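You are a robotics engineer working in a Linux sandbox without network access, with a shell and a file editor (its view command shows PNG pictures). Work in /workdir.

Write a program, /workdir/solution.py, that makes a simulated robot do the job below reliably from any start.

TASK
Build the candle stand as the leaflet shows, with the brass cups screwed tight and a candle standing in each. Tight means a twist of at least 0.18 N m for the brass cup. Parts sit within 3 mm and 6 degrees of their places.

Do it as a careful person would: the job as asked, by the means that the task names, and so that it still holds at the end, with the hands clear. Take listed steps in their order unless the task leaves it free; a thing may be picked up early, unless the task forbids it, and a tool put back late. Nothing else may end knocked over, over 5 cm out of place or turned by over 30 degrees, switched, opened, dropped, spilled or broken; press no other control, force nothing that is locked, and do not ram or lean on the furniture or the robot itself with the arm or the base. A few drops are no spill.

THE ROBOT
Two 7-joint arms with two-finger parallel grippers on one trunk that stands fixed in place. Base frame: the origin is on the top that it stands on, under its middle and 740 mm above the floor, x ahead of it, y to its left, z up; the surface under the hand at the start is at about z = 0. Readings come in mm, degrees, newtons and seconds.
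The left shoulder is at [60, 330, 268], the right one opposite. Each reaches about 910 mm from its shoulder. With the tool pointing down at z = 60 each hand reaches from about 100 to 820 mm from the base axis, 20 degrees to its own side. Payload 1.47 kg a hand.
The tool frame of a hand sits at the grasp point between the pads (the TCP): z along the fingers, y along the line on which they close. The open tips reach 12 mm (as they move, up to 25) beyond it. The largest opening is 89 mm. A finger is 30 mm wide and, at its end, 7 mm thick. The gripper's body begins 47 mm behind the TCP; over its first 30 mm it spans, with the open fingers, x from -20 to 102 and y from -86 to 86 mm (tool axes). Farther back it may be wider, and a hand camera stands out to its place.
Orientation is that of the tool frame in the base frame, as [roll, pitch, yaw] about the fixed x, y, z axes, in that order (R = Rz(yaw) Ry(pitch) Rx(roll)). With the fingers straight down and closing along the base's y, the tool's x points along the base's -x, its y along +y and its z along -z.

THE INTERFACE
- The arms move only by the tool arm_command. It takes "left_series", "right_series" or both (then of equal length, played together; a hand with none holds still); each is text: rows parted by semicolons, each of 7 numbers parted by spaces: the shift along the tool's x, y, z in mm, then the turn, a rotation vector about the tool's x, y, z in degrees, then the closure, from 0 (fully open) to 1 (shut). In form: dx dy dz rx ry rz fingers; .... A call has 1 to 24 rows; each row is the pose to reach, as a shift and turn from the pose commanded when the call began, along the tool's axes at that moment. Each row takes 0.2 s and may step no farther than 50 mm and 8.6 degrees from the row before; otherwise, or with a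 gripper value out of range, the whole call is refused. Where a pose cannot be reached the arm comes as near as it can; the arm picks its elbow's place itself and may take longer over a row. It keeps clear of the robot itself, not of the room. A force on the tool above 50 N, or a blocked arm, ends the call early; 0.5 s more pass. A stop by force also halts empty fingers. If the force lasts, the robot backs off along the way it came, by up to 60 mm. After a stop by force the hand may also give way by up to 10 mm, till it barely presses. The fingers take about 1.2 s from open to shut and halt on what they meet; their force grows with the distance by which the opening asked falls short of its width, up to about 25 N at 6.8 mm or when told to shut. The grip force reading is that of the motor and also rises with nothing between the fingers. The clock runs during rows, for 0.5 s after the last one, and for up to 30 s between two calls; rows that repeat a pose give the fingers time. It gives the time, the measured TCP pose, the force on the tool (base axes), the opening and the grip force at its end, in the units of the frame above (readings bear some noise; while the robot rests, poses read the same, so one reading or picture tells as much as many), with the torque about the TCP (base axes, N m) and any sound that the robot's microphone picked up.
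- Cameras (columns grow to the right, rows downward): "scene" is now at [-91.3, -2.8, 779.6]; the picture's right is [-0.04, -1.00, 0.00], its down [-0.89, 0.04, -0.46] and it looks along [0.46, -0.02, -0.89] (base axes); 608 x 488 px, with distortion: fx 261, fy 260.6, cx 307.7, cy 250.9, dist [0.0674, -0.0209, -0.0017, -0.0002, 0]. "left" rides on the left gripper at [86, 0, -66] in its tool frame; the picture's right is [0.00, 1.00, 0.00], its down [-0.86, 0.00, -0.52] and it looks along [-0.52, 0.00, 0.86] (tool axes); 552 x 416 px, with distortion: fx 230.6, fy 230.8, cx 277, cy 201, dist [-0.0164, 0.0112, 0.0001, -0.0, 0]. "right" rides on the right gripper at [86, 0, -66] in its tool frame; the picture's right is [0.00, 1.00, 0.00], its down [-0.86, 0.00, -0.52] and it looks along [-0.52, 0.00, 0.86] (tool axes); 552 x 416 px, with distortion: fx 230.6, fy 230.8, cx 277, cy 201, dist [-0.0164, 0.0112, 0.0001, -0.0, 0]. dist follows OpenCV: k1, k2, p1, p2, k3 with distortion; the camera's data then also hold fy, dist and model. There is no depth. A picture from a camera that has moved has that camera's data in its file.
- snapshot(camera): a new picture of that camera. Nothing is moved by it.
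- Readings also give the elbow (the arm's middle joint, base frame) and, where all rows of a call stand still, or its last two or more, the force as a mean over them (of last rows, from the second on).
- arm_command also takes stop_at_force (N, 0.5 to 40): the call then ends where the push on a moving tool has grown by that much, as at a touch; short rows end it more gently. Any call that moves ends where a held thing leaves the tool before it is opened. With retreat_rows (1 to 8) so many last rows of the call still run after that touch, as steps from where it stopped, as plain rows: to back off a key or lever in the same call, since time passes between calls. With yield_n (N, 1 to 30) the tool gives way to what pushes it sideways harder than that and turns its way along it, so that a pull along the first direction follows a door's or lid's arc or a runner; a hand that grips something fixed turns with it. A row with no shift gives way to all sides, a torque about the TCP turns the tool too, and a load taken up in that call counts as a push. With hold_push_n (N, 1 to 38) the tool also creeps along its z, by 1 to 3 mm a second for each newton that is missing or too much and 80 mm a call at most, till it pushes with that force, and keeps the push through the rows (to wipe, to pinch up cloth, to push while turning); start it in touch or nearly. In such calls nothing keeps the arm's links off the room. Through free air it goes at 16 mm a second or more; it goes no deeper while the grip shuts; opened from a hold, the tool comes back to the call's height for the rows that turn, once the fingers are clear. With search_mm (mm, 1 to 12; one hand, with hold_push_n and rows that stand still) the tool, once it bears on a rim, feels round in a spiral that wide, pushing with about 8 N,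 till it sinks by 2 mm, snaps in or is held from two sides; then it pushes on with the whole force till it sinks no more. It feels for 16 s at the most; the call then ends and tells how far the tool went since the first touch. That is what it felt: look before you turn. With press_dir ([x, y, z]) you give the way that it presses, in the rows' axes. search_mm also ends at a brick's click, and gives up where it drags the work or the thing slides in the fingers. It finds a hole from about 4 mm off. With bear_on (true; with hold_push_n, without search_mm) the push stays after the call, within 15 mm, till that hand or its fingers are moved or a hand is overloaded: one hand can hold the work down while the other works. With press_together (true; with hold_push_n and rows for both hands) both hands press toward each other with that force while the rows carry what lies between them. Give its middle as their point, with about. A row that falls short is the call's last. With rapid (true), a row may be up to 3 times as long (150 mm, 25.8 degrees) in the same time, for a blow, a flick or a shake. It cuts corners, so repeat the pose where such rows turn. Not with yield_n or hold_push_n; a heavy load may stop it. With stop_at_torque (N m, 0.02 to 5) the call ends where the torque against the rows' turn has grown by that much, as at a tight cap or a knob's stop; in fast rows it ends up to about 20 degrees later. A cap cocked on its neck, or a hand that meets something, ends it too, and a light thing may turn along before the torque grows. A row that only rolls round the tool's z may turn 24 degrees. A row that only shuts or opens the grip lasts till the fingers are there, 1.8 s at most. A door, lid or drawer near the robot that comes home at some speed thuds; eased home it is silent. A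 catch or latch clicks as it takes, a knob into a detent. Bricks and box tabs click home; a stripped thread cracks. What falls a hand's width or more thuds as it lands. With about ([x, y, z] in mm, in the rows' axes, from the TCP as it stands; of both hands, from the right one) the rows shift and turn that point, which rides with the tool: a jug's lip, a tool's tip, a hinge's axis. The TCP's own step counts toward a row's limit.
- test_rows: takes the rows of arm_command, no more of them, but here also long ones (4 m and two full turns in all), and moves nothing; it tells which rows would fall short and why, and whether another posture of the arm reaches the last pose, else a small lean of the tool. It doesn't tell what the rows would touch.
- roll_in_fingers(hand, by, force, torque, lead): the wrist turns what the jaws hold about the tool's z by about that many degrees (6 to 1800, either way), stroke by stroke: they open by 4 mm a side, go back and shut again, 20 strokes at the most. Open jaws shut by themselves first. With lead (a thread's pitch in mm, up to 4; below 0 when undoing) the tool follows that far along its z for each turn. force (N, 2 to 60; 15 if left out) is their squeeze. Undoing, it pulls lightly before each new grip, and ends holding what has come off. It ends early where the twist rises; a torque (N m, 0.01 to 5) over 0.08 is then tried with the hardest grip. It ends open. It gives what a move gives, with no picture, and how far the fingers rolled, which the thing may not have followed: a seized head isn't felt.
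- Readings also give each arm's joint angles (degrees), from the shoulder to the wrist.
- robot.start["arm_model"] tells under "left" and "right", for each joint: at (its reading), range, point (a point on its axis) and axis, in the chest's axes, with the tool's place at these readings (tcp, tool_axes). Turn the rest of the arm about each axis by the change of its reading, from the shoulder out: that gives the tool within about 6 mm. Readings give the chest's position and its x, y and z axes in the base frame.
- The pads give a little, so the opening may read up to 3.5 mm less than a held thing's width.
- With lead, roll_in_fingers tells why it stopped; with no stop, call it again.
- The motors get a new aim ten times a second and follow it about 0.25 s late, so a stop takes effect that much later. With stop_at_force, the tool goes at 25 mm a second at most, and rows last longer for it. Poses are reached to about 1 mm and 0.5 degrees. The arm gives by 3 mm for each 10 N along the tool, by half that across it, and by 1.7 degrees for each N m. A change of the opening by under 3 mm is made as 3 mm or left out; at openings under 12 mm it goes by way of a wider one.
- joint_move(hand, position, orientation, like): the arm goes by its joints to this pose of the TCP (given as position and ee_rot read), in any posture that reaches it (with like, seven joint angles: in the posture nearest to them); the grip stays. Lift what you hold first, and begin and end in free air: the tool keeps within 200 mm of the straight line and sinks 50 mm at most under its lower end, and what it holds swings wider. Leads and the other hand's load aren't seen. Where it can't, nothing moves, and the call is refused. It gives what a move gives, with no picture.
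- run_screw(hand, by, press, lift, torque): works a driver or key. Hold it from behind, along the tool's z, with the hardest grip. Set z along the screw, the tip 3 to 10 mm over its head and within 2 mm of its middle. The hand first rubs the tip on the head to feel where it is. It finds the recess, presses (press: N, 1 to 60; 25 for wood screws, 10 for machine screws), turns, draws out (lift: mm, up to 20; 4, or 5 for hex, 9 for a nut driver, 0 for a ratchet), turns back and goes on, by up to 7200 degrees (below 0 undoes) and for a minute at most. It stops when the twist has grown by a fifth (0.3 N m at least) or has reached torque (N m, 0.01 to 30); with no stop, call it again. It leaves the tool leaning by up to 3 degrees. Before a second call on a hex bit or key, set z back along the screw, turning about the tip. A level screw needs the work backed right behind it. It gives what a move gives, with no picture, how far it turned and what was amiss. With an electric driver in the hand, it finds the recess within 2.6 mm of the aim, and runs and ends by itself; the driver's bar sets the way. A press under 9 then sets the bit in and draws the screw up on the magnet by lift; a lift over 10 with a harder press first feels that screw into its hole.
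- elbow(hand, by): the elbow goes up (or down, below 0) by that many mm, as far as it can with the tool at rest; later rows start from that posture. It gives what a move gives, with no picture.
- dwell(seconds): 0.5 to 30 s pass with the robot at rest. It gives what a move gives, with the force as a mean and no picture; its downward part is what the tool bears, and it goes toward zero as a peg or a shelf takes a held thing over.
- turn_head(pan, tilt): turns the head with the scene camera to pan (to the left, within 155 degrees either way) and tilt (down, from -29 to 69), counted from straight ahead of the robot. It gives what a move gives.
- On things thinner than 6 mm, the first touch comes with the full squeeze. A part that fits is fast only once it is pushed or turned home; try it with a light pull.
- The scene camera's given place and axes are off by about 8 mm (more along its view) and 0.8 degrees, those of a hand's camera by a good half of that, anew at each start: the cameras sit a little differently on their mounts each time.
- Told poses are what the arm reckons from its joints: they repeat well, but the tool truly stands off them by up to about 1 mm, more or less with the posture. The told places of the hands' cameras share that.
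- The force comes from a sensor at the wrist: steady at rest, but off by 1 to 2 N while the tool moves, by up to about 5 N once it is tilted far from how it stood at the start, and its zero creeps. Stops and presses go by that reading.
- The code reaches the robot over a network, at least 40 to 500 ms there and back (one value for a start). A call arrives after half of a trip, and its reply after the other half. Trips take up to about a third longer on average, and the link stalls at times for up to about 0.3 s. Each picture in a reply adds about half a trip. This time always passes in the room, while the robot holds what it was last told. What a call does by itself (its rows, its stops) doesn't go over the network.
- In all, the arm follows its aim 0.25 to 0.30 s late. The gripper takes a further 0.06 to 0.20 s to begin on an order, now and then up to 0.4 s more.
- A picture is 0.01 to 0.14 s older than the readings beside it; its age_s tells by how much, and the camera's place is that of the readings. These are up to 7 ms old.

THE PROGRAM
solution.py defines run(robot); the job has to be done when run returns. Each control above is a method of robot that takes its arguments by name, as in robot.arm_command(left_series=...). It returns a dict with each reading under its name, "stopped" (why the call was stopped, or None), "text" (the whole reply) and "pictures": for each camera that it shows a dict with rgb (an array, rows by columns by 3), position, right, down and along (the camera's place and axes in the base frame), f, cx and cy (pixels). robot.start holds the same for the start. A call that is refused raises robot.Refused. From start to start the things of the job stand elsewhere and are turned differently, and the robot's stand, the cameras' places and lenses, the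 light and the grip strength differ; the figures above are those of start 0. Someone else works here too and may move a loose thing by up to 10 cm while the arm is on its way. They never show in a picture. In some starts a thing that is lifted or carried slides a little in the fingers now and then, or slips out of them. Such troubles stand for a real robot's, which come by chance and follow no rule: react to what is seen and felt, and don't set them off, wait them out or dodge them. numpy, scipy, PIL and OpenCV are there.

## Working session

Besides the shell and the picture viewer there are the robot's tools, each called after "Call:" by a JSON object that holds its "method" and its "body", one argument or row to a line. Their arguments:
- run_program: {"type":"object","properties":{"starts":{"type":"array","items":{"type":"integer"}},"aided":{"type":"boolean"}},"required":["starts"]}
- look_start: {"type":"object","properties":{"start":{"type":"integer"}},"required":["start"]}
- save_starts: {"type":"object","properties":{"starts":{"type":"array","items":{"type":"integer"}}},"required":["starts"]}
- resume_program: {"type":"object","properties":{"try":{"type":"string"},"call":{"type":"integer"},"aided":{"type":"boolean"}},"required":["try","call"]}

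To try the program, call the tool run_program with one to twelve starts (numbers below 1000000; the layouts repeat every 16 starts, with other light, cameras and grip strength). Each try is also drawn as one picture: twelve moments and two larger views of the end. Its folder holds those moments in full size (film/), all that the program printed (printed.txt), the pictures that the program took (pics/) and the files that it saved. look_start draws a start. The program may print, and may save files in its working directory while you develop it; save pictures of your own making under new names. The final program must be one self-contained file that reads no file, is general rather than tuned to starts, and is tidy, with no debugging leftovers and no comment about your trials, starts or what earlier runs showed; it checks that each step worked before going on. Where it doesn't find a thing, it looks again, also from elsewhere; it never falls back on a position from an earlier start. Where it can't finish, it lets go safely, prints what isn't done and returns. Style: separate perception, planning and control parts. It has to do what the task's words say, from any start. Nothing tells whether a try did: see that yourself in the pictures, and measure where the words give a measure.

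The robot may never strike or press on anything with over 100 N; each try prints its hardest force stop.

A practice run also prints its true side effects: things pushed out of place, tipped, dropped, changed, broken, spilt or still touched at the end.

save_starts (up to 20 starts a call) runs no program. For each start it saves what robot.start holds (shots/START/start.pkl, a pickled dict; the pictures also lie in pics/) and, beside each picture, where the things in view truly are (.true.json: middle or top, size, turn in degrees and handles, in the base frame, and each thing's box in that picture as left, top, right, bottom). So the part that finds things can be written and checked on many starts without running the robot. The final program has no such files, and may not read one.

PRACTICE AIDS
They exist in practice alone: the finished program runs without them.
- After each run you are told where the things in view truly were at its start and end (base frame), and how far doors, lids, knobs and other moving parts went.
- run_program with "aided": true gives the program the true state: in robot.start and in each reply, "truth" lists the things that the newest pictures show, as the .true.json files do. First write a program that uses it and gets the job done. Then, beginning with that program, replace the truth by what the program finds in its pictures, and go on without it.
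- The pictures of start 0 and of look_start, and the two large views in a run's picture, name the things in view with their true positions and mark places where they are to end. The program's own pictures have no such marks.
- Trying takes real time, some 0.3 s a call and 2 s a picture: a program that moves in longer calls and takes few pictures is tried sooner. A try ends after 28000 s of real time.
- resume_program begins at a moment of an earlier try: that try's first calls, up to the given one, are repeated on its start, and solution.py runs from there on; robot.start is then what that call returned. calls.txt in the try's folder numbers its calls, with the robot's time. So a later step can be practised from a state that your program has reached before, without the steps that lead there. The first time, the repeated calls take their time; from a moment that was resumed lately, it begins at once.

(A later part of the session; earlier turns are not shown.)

```bash
cd /workdir; ls; ls src dev runs; wc -l src/*.py; cat src/a_common.py
```

```text
dev
pics
runs
shots
solution.py
src
start0
dev:
ba0.py
data.py
f1.py
f2.py
f3.py
f4.py
f5.py
f6.py
f7.py
he.pkl
k1.py
k2.py
k3.py
kin0.py
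lib0.py
lib1.py
m1.py
mont.py
ov0.py
ov1.py
scene_a.png
scene_b.png
scene_c.png
scene_d.png
t1.py
t2.py
t3.py
t4.py
t5.py
truth.py
v.png
v2.png

runs:
002_start0
003_start0
004_start0
005_start0
005_start14
005_start7
006_start0
006_start1
006_start11
006_start12
006_start13
006_start15
006_start2
006_start3
006_start5
006_start7
006_start8
006_start9

src:
a_common.py
b_vision.py
c_detect.py
  136 src/a_common.py
  214 src/b_vision.py
  290 src/c_detect.py
  640 total
"""Builds the candle stand: beads threaded on three rods, brass cups screwed on, candles set in.

Lengths are in mm and angles in degrees, in the robot's base frame unless said otherwise.
"""
import copy
import itertools
from dataclasses import dataclass, field

import cv2
import numpy as np
from scipy.optimize import least_squares
from scipy.spatial.transform import Rotation

# ======================================================================================
# Geometry
# ======================================================================================

X, Y, Z = np.eye(3)


def unit(v):
    return v / max(np.linalg.norm(v), 1e-9)


def turn(vector):
    """Rotation matrix of a rotation vector."""
    return cv2.Rodrigues(np.radians(np.asarray(vector, float)))[0]


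def turn_vector(matrix):
    return Rotation.from_matrix(matrix).as_rotvec(degrees=True)


def angle_between(a, b):
    return float(np.degrees(np.arccos(np.clip(unit(a) @ unit(b), -1, 1))))


def swing(a, b):
    """The shortest rotation that takes direction a to direction b."""
    normal = np.cross(a, b)
    if np.linalg.norm(normal) < 1e-6:
        normal = np.cross(a, X if abs(a[0]) < 0.9 else Y)
    return turn(unit(normal) * angle_between(a, b))


def nearest_rotation(matrix):
    u, _, vt = np.linalg.svd(np.asarray(matrix, float))
    return u @ vt


class Pose:
    """A frame: its origin p and its axes, the columns of R."""

    def __init__(self, p=(0, 0, 0), R=np.eye(3)):
        self.p = np.array(p, float)
        self.R = R

    def __matmul__(self, other):
        return Pose(self.apply(other.p), self.R @ other.R)

    def apply(self, points):
        return np.asarray(points, float) @ self.R.T + self.p

    def local(self, points):
        return (np.asarray(points, float) - self.p) @ self.R

    def inverse(self):
        return Pose(-self.p @ self.R, self.R.T)

    def shifted(self, by):
        return Pose(self.p + by, self.R)

    def nudged(self, step):
        """Shifted by step[:3] and turned about its own origin by step[3:]."""
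        return Pose(self.p + step[:3], turn(step[3:]) @ self.R)

    @property
    def axis(self):
        return self.R[:, 2]

    @property
    def tilt(self):
        return angle_between(self.axis, Z)


def lathe(*profile):
    """Points on a turned body with this (radius, height) profile."""
    a = np.linspace(0, 2 * np.pi, 40, endpoint=False)
    return np.vstack([np.c_[r * np.cos(a), r * np.sin(a), np.full(len(a), z)] for r, z in profile])


def block(xs, ys, zs):
    return np.array(list(itertools.product(xs, ys, zs)), float)


# ======================================================================================
# The kit
# ======================================================================================

@dataclass
class Shape:
    """A body made of convex pieces; a part lies about its middle, with its bore along z."""
    paint: str
    pieces: list            # point clouds
    height: float = 0.0
    radius: float = 0.0
    bore: tuple = None      # radius and height of the dark opening on top
    two_way: bool = False   # either end may be up

    def __post_init__(self):
        self.cloud = np.vstack(self.pieces)

    def moved(self, by):
        return Shape(self.paint, [piece + by for piece in self.pieces])


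SHAPES = {
    'knob': Shape('pine', [lathe((11, -17), (17.3, -13.5), (18.2, -8.5), (16.5, -3.5), (10, 1)),
                           lathe((10, 1), (8.7, 6.5)), lathe((8.7, 6.5), (11.7, 12.5), (11.6, 15.3), (8.5, 17))],
                  34, 18, (4.6, 15.6)),
    'ball': Shape('grey', [lathe((7, -18), (15.2, -13), (18.9, -6.5), (20, 0), (18.9, 6.5), (15.2, 13), (7, 18))],
                  36, 20, (4.55, 17.1), True),
    'disc': Shape('grey', [lathe((17, -10), (23.2, -5.2), (24, 0), (23.2, 5.2), (17, 10))], 20, 24, (4.55, 9.1), True),
    'cup': Shape('brass', [lathe((8.7, -18), (8.7, -8)), lathe((12, -8), (19.8, -4.7), (19.8, -3.7)),
                           lathe((13.4, -5), (13.4, 15), (14.5, 16.6))], 36, 20, (12.25, 16.6)),
    'candle': Shape('red', [lathe((11, -55), (11, 38), (8.3, 50), (2.5, 56))], 110, 11),
}
BOARD_TOP = 9.0

# The stand's frame lies in the middle of the base's top face, with x along the row of rods.
BASE_LENGTH, BASE_WIDTH, BASE_HEIGHT = 300.0, 85.0, 28.0
ROD_SPOTS = (-100.0, 0.0, 100.0)
ROD_LENGTHS = (79.0, 119.0, 79.0)
BASE = Shape('dark', [np.vstack([block((-147.5, 147.5), (-40, 40), (0, -28)),
                                 block((-150, 150), (-40, 40), (-2.5, -25.5)),
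                                 block((-147.5, 147.5), (-42.5, 42.5), (-2.5, -25.5))])])
```

```bash
cd /workdir; cat src/b_vision.py
```

```text
# ======================================================================================
# Perception
# ======================================================================================

def sample(image, pixels):
    """Bilinear samples of an image at an (n, m, 2) array of pixels."""
    return cv2.remap(image, pixels.astype(np.float32), None, cv2.INTER_LINEAR, borderMode=cv2.BORDER_REPLICATE)


class View:
    """A picture without distortion, and the camera that took it."""

    def __init__(self, picture, mount):
        self.focal = np.array([picture['f'], picture.get('fy', picture['f'])], float)
        self.centre = np.array([picture['cx'], picture['cy']], float)
        lens = np.array([[self.focal[0], 0, self.centre[0]], [0, self.focal[1], self.centre[1]], [0, 0, 1]])
        self.rgb = cv2.undistort(np.ascontiguousarray(picture['rgb'], np.uint8), lens,
                                 np.array(picture.get('dist', np.zeros(5)), float))
        self.size = np.array(self.rgb.shape[1::-1])
        axes = np.stack([picture['right'], picture['down'], picture['along']], 1)
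        self.told = Pose(picture['position'], nearest_rotation(axes))
        self.remount(mount)
        self.smooth = cv2.GaussianBlur(self.rgb.astype(np.float32), (0, 0), 0.7) + 8
        self.level = cv2.GaussianBlur(self.smooth, (0, 0), 3.0)
        r, g, b = cv2.split(np.log(self.smooth))
        self.colour = cv2.merge([(r + g + b) / 3, r - g, (r + g) / 2 - b])  # lightness, redness, yellowness
        self.blind = np.zeros(self.rgb.shape[:2], np.uint8)
        self.paint = {}

    def remount(self, mount):
        self.camera = self.told @ Pose().nudged(mount)

    def project(self, points, camera=None):
        local = (camera or self.camera).local(points)
        return local[..., :2] / np.maximum(local[..., 2:], 5) * self.focal + self.centre

    def ray(self, pixel):
        return unit(self.camera.R @ np.r_[(pixel - self.centre) / self.focal, 1])

    def at_height(self, pixel, z):
        ray = self.ray(pixel)
        return self.camera.p + ray * (z - self.camera.p[2]) / min(ray[2], -1e-3)

    def scale(self, point):
        """Pixels to the mm at a point."""
        return self.focal[0] / max(self.camera.local(point)[2], 5)

    def without(self, clouds):
        """The same view, blind also where these convex point clouds cover it."""
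        mask = np.zeros_like(self.blind)
        for cloud in clouds:
            if self.camera.local(cloud)[:, 2].mean() > 5:
                hull = cv2.convexHull(np.clip(self.project(cloud), -4000, 4000).round().astype(np.int32))
                cv2.fillConvexPoly(mask, hull, 1)
        rest = copy.copy(self)
        rest.blind = self.blind | cv2.dilate(mask, np.ones((3, 3), np.uint8))
        return rest

    def shows(self, pixels):
        """Which of these pixels lie in the picture and are not covered."""
        inside = ((pixels > 2) & (pixels < self.size - 3)).all(-1)
        u, v = np.moveaxis(np.clip(pixels, 0, self.size - 1).round().astype(int), -1, 0)
        return inside & (self.blind[v, u] == 0)


def hull_samples(view, cloud, spacing):
    """Evenly spaced points on the outline of a convex cloud, their outward picture normals, and the outline."""
    pixels = view.project(cloud).astype(np.float32)
    corner = cv2.convexHull(pixels, returnPoints=False)[:, 0]
    following = np.roll(corner, -1)
    sides = pixels[following] - pixels[corner]
    lengths = np.linalg.norm(sides, axis=1) + 1e-9
    ends = np.cumsum(lengths)
    along = np.linspace(0, ends[-1], int(np.clip(ends[-1] / spacing, 12, 160)), endpoint=False)
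    k = np.searchsorted(ends, along, side='right')
    rest = ((ends[k] - along) / lengths[k])[:, None]
    normals = np.c_[sides[k, 1], -sides[k, 0]] / lengths[k, None]
    return rest * cloud[corner[k]] + (1 - rest) * cloud[following[k]], normals, pixels[corner]


def contour(view, shape, pose):
    """The visible edges of a shape: points, picture normals, and which of them are dark on the inside."""
    outlines = [hull_samples(view, pose.apply(piece), 2.0) for piece in shape.pieces]
    found = []
    for own, (points, normals, _) in enumerate(outlines):
        keep = np.ones(len(points), bool)
        for other, (_, _, hull) in enumerate(outlines):
            if other != own:
                keep &= [cv2.pointPolygonTest(hull, tuple(p), True) < -0.7 for p in view.project(points)]
        found.append((points[keep], normals[keep], np.full(keep.sum(), shape.paint == 'dark')))
    if shape.bore:
        for end in (1, -1) if shape.two_way else (1,):
            ring = pose.apply(lathe((shape.bore[0], end * shape.bore[1])))
            if angle_between(end * pose.axis, view.camera.p - ring.mean(0)) < 66:
                points, normals, _ = hull_samples(view, ring, 1.5)
                found.append((points, normals, np.ones(len(points), bool)))
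    points, normals, dark = (np.concatenate(column) for column in zip(*found))
    seen = view.shows(view.project(points))
    return points[seen], normals[seen], dark[seen]


EDGE_STEP = 0.5
GLARE = 0.3     # pixels by which light bleeds into a dark thing
# A step in colour counts for more than a step in shade, which shadows make too.
EDGE_MIX = np.array([[0.12, 0.12, 0.12], [1, -1, 0], [0.25, 0.25, -0.5]], np.float32).T


def edge_profiles(view, paint, points, normals, dark, reach):
    """Edge strength along each normal, from -reach to reach pixels; higher where the paint ends outward."""
    steps = np.arange(-reach, reach + 0.01, EDGE_STEP)
    line = view.project(points)[:, None] + normals[:, None] * steps[:, None]
    out = normals[:, None]
    change = (sample(view.smooth, line + out) - sample(view.smooth, line - out)) / sample(view.level, line) @ EDGE_MIX
    strength = np.linalg.norm(change, axis=2)
    liking = np.ones_like(strength)
    if paint in view.paint:
        ending = sample(view.paint[paint], line - 2 * out) - sample(view.paint[paint], line + 2 * out)
        liking = np.clip(0.4 + ending, 0.15, 1.0)
    strength[dark], liking[dark] = np.maximum(change[dark, :, 0], 0) * 1.5, 1.0
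    return steps, strength, liking


def best_shift(view, shape, pose, reach):
    """The shift in the picture, up to reach pixels, that lays most of a contour on edges, and that share."""
    points, normals, dark = contour(view, shape, pose)
    if len(points) < 8:
        return np.zeros(2), 0.0
    steps, strength, liking = edge_profiles(view, shape.paint, points, normals, dark, 1.5 * reach + 1)
    grid = np.arange(-reach, reach + 0.01, max(0.7, reach / 12))
    shifts = np.stack(np.meshgrid(grid, grid), -1).reshape(-1, 2)
    index = np.clip(np.round((shifts @ normals.T - steps[0]) / EDGE_STEP).astype(int), 0, len(steps) - 1)
    votes = (np.tanh(strength / 0.12) * liking)[np.arange(len(points)), index].mean(1)
    return shifts[votes.argmax()], float(votes.max())


def edge_offsets(view, paint, points, normals, dark, reach):
    """For each contour point: how far out its edge lies (pixels), and a weight from 0 to 1."""
    steps, strength, liking = edge_profiles(view, paint, points, normals, dark, reach + 1)
    inner = strength[:, 1:-1]
    peak = (inner >= strength[:, :-2]) & (inner >= strength[:, 2:])
    merit = np.sqrt(strength) * liking * np.exp(-0.5 * (steps / reach) ** 2)
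    k = (merit[:, 1:-1] * peak).argmax(1) + 1
    each = np.arange(len(k))
    before, top, after = strength[each, k - 1], strength[each, k], strength[each, k + 1]
    fraction = np.clip((after - before) / (2 * np.maximum(2 * top - before - after, 1e-6)), -0.5, 0.5)
    weight = np.clip((top * liking[each, k] - 0.02) / 0.06, 0, 1) * peak.any(1)
    return steps[k] + fraction * EDGE_STEP + GLARE * dark, weight


def fit(targets, start, freedom, prior=None, reaches=(4, 3, 2, 1.5, 1.5)):
    """Lays the contours of a rigid body on the edges in some views.

    Each target is a view and a shape in the body's frame. The columns of freedom (6 x n) are the shifts
    and turns by which the body may plausibly differ from the prior pose.
    Returns the pose and the share of the contours that lies on edges.
    """
    pose, prior, support = start, prior or start, 0.0
    for reach in reaches:
        rows, misses, weights = [], [], []
        for view, shape in targets:
            points, normals, dark = contour(view, shape, pose)
            if len(points) < 6:
                continue
            miss, weight = edge_offsets(view, shape.paint, points, normals, dark, reach)
            local = view.camera.local(points)
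            gain = normals * view.focal / local[:, 2:]
            push = np.c_[gain, -(gain * local[:, :2]).sum(1) / local[:, 2]] @ view.camera.R.T
            rows.append(np.c_[push, np.radians(np.cross(points - pose.p, push))] @ freedom)
            misses.append(miss)
            weights.append(weight)
        if not rows:
            return pose, 0.0
        rows, misses, weights = np.vstack(rows), np.concatenate(misses), np.concatenate(weights)
        away = np.linalg.lstsq(freedom, np.r_[pose.p - prior.p, turn_vector(pose.R @ prior.R.T)], rcond=None)[0]
        step = np.zeros(len(away))
        for _ in range(4):
            w = weights / (1 + ((misses - rows @ step) / (0.35 * reach)) ** 2)
            step = np.linalg.solve(rows.T * w @ rows + np.eye(len(step)), rows.T * w @ misses - away)
        pose = pose.nudged(freedom @ step)
        support = float(np.mean(weights / (1 + ((misses - rows @ step) / 1.1) ** 4)))
    return pose, support


def leeway(shift, rise, lean, spin=0.0):
    """Plausible departures along and about the base axes."""
    amounts = np.array([shift, shift, rise, lean, lean, spin], float)
    return np.diag(amounts)[:, amounts > 0]


def finger_tip(opening):
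    """How far the finger tips reach beyond the TCP."""
    return 25 - 55 * (1 - np.sqrt(1 - (opening / 110 - 0.148) ** 2))


def hand_clouds(opening, slack):
    """The parts of a hand that its own camera sees, in tool axes, each grown by slack."""
    tip, inner = finger_tip(opening), opening / 2 - slack
    wide, narrow = (-15 - slack, 15 + slack), (-12 - slack, 12 + slack)
    clouds = [block((-25, 24 + slack), (-56, 56), (-60, -45 + slack))]
    for side in (-1, 1):
        clouds.append(block(wide, side * np.array([inner, opening / 2 + 12 + slack]), (tip - 37, tip + slack)))
        clouds.append(np.vstack([block(narrow, side * np.array([inner + 2, opening / 2 + 17]), (tip - 45, tip - 33)),
                                 block(narrow, side * np.array([14, 58 + opening / 3]), (-60, tip - 66))]))
    return clouds


ARM_FEET = {'left': np.array([60.0, 330.0, 0.0]), 'right': np.array([60.0, -330.0, 0.0])}
ROBOT_CLOUDS = [lathe((53, 0), (53, 45)), block((-135, 72), (-28, 28), (45, 106)),
                np.vstack([block((-45, 22), (-20, 20), (100,)), block((-100, -35), (-20, 20), (330,))])]
for foot in ARM_FEET.values():
    ROBOT_CLOUDS += [lathe((66, 0), (66, 14)) + foot, lathe((52, 0), (56, 300)) + foot,
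                     block((-95, 0), (-25, 25), (5, 45)) + foot]
```

```bash
cd /workdir; cat src/c_detect.py
```

```text
# Redness and yellowness of each paint against the green board, and their spread across and along the
# direction in which the colour of the light shifts them.
PAINTS = {
    'board': ((0.0, 0.01), 0.035, 0.09), 'table': ((0.36, 0.38), 0.04, 0.07), 'grey': ((0.15, 0.02), 0.04, 0.10),
    'pine': ((0.54, 0.59), 0.06, 0.09), 'brass': ((0.44, 1.05), 0.14, 0.20), 'red': ((0.88, 0.49), 0.11, 0.11),
    'dark': ((0.40, 0.20), 0.06, 0.07),
}
LIGHT_AXES = np.array([[0.8, 0.6], [-0.6, 0.8]], np.float32)


def board_tint(views):
    """The colour in which a camera shows the board, the greenest large thing in its pictures."""
    colours = np.vstack([v.colour[v.blind == 0][::7] for v in views])
    colours = colours[colours[:, 0] > np.percentile(colours[:, 0], 20), 1:]
    across = colours @ LIGHT_AXES[:, 0]
    return np.median(colours[across < np.percentile(across, 6) + 0.035], axis=0)


def classify(view, tint):
    """Gives a view its paints: for each, the likelihood that a pixel has it."""
    chroma = cv2.GaussianBlur(view.colour, (0, 0), 0.6)[..., 1:] - tint
    across, along = cv2.split(chroma.astype(np.float32) @ LIGHT_AXES)
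    fits = {}
    for name, (mean, narrow, wide) in PAINTS.items():
        a, b = map(float, np.array(mean) @ LIGHT_AXES)
        fits[name] = (1 + (((across - a) / narrow) ** 2 + ((along - b) / wide) ** 2) / 5) ** -3.5
    total = sum(fits.values()) + 1e-3
    view.paint = {name: value / total for name, value in fits.items()}


CELL = 4.0
GRID = np.stack(np.meshgrid(np.arange(-200, 900, CELL), np.arange(-860, 760, CELL), indexing='ij'), -1)


def top_view(view, image, z):
    """An image laid on the ground plan at height z, and the cells that the view shows."""
    points = np.dstack([GRID, np.full(GRID.shape[:2], z)])
    pixels = view.project(points)
    steep = np.linalg.norm(GRID - view.camera.p[:2], axis=2) < 2.4 * (view.camera.p[2] - z)
    seen = view.shows(pixels) & steep & (view.camera.local(points)[..., 2] > 20)
    return sample(image, pixels) * seen, seen.astype(np.float32)


def fused_top_view(views, paints, z):
    """For each cell, the sum over the views of the likelihood of these paints, and the number of views."""
    layers = [top_view(v, sum(v.paint[name] for name in paints), z) for v in views]
    return sum(cover for cover, _ in layers), sum(seen for _, seen in layers)


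def annulus(inner, outer):
    n = int(outer / CELL)
    r = np.hypot(*np.mgrid[-n:n + 1, -n:n + 1]) * CELL
    kernel = ((r >= inner) & (r <= outer)).astype(np.float32)
    return kernel / kernel.sum()


def peaks(score, least, apart):
    """The cells of the ground plan where a score peaks, best first."""
    found = []
    cells = np.argwhere((score >= cv2.dilate(score, np.ones((3, 3)))) & (score > least))
    for i, j in sorted(cells, key=lambda c: -score[c[0], c[1]]):
        if all(np.linalg.norm(GRID[i, j] - GRID[other]) > apart for other in found):
            found.append((i, j))
    return found


def blob_score(view, paint):
    """For each cell of the ground plan, how much it shows a patch of this paint about as large as a bead."""
    cover, seen = top_view(view, view.paint[paint], 22.0)
    core, ring = annulus(0, 17), annulus(32, 42)
    around = cv2.filter2D(cover, -1, ring) / (cv2.filter2D(seen, -1, ring) + 0.05)
    return cv2.filter2D(cover, -1, core) - around


def upright_candles(views):
    """Places on the ground plan where a candle stands in the rack."""
    layers = [fused_top_view(views, ['red'], z) for z in (40.0, 60.0, 80.0, 100.0, 116.0)]
    shares = [cover / np.maximum(seen, 1) for cover, seen in layers]
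    score = cv2.GaussianBlur(np.prod(shares, axis=0) ** 0.2, (0, 0), 1.3)
    return [GRID[cell] for cell in peaks(score, 0.4, 35)]


@dataclass
class Board:
    """The work board: its middle and its half sizes."""
    pose: Pose
    half: np.ndarray

    def inside(self, xy):
        """How far within the board's edge these places lie; below 0 outside."""
        local = (np.asarray(xy)[..., :2] - self.pose.p[:2]) @ self.pose.R[:2, :2]
        return (self.half - np.abs(local)).min(-1)

    def ground(self, xy):
        return BOARD_TOP * (self.inside(xy) > 0)

    def resting(self, shape, xy, R=np.eye(3)):
        """The pose in which a shape at this place and turn touches the board or the table."""
        points = shape.cloud @ R.T
        return Pose([xy[0], xy[1], np.max(self.ground(points[:, :2] + xy[:2]) - points[:, 2])], R)


def largest_patch(mask):
    count, labels, stats, _ = cv2.connectedComponentsWithStats(mask.astype(np.uint8))
    if count < 2:
        return np.zeros((0, 2), np.float32)
    return GRID[labels == 1 + stats[1:, cv2.CC_STAT_AREA].argmax()].astype(np.float32)


def rectangle(points, z):
    """The smallest rectangle round some places: its frame, with x along the long side, and its half sizes."""
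    centre, size, angle = cv2.minAreaRect(points)
    return Pose([*centre, z], turn(Z * (angle + 90 * (size[1] > size[0])))), np.sort(size)[::-1] / 2 + CELL / 3


def find_board(views):
    cover, seen = fused_top_view(views, ['board'], BOARD_TOP)
    green = cv2.morphologyEx((cover > 0.35 * seen + 0.2).astype(np.uint8), cv2.MORPH_OPEN, np.ones((3, 3)))
    patch = largest_patch(green)
    return Board(*rectangle(patch, BOARD_TOP)) if len(patch) > 2000 else None


@dataclass
class Room:
    """What stands round the table: walls at its far and right edges, and the leaflet leaning back."""
    far: float
    right: float
    left: float
    leaflet: tuple      # x of its front foot, and the y that it spans


def find_room(views, board):
    """Takes whatever does not look like the table or the board for a wall or the leaflet."""
    layers = [top_view(v, v.paint['board'] + v.paint['table'], 0.0)[0] for v in views]
    bare = np.max([cv2.GaussianBlur(layer, (0, 0), 1.0) for layer in layers], axis=0) > 0.6
    bare = cv2.morphologyEx(bare.astype(np.uint8), cv2.MORPH_OPEN, np.ones((5, 5))) | (board.inside(GRID) > -8)
    shown = np.max([top_view(v, v.paint['board'], 0.0)[1] for v in views], axis=0) > 0
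    patch = largest_patch(bare)
    xs, ys = GRID[:, 0, 0], GRID[0, :, 1]
    beside = patch[np.abs(patch[:, 0] - board.pose.p[0]) < 150]
    far, right, left = np.percentile(patch[:, 0], 99.7), *np.percentile(beside[:, 1], [0.3, 99.7])
    beyond = (bare == 0) & (xs > board.pose.p[0])[:, None]
    front = np.where(beyond.any(0), xs[beyond.argmax(0)], xs[-1])
    covered = shown & (bare == 0)
    deep = np.array([covered[(xs >= x) & (xs < x + 110), j].mean() > 0.9 for j, x in enumerate(front)])
    near = deep & (front < far - 120) & (ys > right + 60) & (ys < left - 60)
    if near.sum() < 10:
        return Room(far, right, left, (far, 0.0, 0.0))
    return Room(far, right, left, (np.percentile(front[near], 15) - CELL, ys[near].min(), ys[near].max()))


def paint_share(targets, pose):
    """How much of a shape's picture has its paint."""
    total = count = 0.0
    for view, shape in targets:
        inner = pose.apply(np.vstack([piece.mean(0) + (piece[::3] - piece.mean(0)) * k
                                      for piece in shape.pieces for k in (0.45, 0.8)]))
        pixels = view.project(inner)
        seen = view.shows(pixels)
        total += sample(view.paint[shape.paint], pixels[None])[0, seen].sum()
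        count += seen.sum()
    return total / max(count, 20)


def bore_direction(view, centre):
    """The direction from a ball's middle to the dark spot on it, and how dark that spot is."""
    radius, height = SHAPES['ball'].bore
    size = radius * view.scale(centre)
    light = view.colour[..., 0]
    dark = cv2.GaussianBlur(light, (0, 0), 1.3 * size) - cv2.GaussianBlur(light, (0, 0), 0.45 * size)
    u, v = np.mgrid[-1:1:51j, -1:1:51j].reshape(2, -1)
    ways = np.c_[u, v, np.sqrt(np.abs(1 - u * u - v * v))][u * u + v * v < 0.8]
    ways = ways @ swing(Z, unit(view.camera.p - centre)).T
    pixels = view.project(centre + height * ways)
    depth = sample(dark, pixels[None])[0] * view.shows(pixels)
    return ways[depth.argmax()], float(depth.max())


@dataclass(eq=False)
class Sighting:
    kind: str
    pose: Pose
    quality: float


def appraise(views, kind, start, freedom, prior=None):
    """Fits a part and rates the fit by its edges and its paint."""
    shape = SHAPES[kind]
    targets = [(view, shape) for view in views]
    pose, support = fit(targets, start, freedom, prior)
    axis = -pose.axis if shape.two_way and pose.axis[2] < 0 else pose.axis
    return Sighting(kind, Pose(pose.p, swing(Z, axis)), support * min(1.0, paint_share(targets, pose) / 0.6))


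def centred(view, shape, pose, reach):
    """A pose moved over the ground, by up to about reach mm, to where the contour fits best; and how well."""
    shift, votes = best_shift(view, shape, pose, max(3.0, reach * view.scale(pose.p)))
    return Pose(view.at_height(view.project(pose.p) + shift, pose.p[2]), pose.R), votes


def leaning_axes(kind):
    """Directions in which a part's axis may come to rest."""
    leans = {'knob': (35, 70, 100, 180), 'cup': (55, 85, 110, 180), 'disc': (24,), 'candle': (90,)}[kind]
    return [turn(Z * heading) @ turn(Y * lean) @ Z for lean in leans
            for heading in (range(0, 360, 15 if kind == 'candle' else 30) if lean < 180 else (0,))]


def examine_upright(views, kind, xy, board):
    """The best fit of a part that stands upright at about xy, on the board or on the table."""
    shape, edge = SHAPES[kind], board.inside(xy)
    grounds = [z for z, possible in ((BOARD_TOP, edge > -20), (0.0, edge < 20)) if possible]
    starts = [centred(views[0], shape, Pose([*xy[:2], z + shape.height / 2]), 14)[0] for z in grounds]
    return max((appraise(views, kind, start, leeway(10, 0.5, 0)) for start in starts), key=lambda s: s.quality)


def examine(views, kind, xy, board):
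    """The pose of a loose part of this kind at about xy: upright if that explains the views, else leaning."""
    shape, view = SHAPES[kind], views[0]
    upright = examine_upright(views, kind, xy, board)
    if kind == 'ball':
        centre = upright.pose.p
        axis, depth = max((bore_direction(v, centre) for v in views), key=lambda spot: spot[1])
        if depth < 0.12:
            axis = unit(np.cross(centre - view.camera.p, Z))
        starts = [Pose(centre, swing(Z, axis))]
    elif upright.quality > 0.8:
        starts = [upright.pose]
    else:
        tries = [centred(view, shape, board.resting(shape, xy, swing(Z, axis)), 14) for axis in leaning_axes(kind)]
        starts = [pose for pose, _ in sorted(tries, key=lambda t: -t[1])[:3]] + [upright.pose]
    leaning = max((appraise(views, kind, s, leeway(10, 2.0, 15), board.resting(shape, s.p, s.R)) for s in starts),
                  key=lambda s: s.quality)
    if leaning.pose.tilt > 9 and leaning.quality > upright.quality + (-0.02 if kind == 'ball' else 0.05):
        return leaning
    return upright


def find_parts(views, board, wanted, kinds, look=examine):
    """The loose parts of these kinds that the views show at the places that wanted(xy) accepts."""
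    found = []
    for paint in sorted({SHAPES[kind].paint for kind in kinds}):
        scores = np.array([blob_score(view, paint) for view in views])
        for cell in peaks(np.sort(scores, axis=0)[-2:].mean(0), 0.3, 30):
            if not wanted(GRID[cell]):
                continue
            merit = scores[(slice(None),) + cell]
            order = np.argsort([-m * np.sqrt(v.scale([*GRID[cell], 22])) for m, v in zip(merit, views)])
            clear = [views[k] for k in order[:3] if merit[k] > 0.5 * merit[order[0]]]
            best = max((look(clear, kind, GRID[cell], board) for kind in SHAPES if SHAPES[kind].paint == paint),
                       key=lambda s: s.quality)
            if best.quality > 0.45 and best.kind in kinds:
                found.append(best)
    distinct = []
    for s in sorted(found, key=lambda s: -s.quality):
        if all(np.linalg.norm(s.pose.p - other.pose.p) > 25 for other in distinct):
            distinct.append(s)
    return distinct


def rod_shape(rod, foot=6.0):
    length = ROD_LENGTHS[rod]
    return Shape('steel', [lathe((3.9, foot), (3.9, length - 2), (2.3, length)) + X * ROD_SPOTS[rod]])


def base_target(view, pose):
    """The base's outline, less its glossy sides where they mirror the board toward this camera."""
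    eye, half = pose.local(view.camera.p), np.array([BASE_LENGTH, BASE_WIDTH]) / 2
    mirrors = []
    for k in (0, 1):
        if -5 < abs(eye[k]) - half[k] < 0.55 * eye[2]:
            spans = [(-half[0], half[0]), (-half[1], half[1])]
            spans[k] = np.sign(eye[k]) * (half[k] + np.array([-4, 4]))
            mirrors.append(pose.apply(block(*spans, (0, -BASE_HEIGHT))))
    return view.without(mirrors), BASE


def find_base(views):
    """The frame of the bare stand, from the dark patch that its base makes, and how well it fits."""
    height = BOARD_TOP + BASE_HEIGHT
    cover, seen = fused_top_view(views, ['dark'], height)
    dark = cv2.morphologyEx((cover > 0.45 * seen + 0.1).astype(np.uint8), cv2.MORPH_OPEN, np.ones((3, 3)))
    patch = largest_patch(cv2.morphologyEx(dark, cv2.MORPH_CLOSE, np.ones((9, 9))))
    if len(patch) < 500:
        return None, 0.0
    pose, _ = fit([(view, BASE) for view in views], rectangle(patch, height)[0], leeway(20, 2, 0.5, 8),
                  reaches=(12, 9, 6, 4))
    targets = [base_target(view, pose) for view in views] + [(v, rod_shape(rod)) for v in views for rod in range(3)]
    return fit(targets, pose, leeway(20, 5, 5, 8), reaches=(6, 5, 4, 3, 3, 2, 2, 1.5, 1.5))
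```

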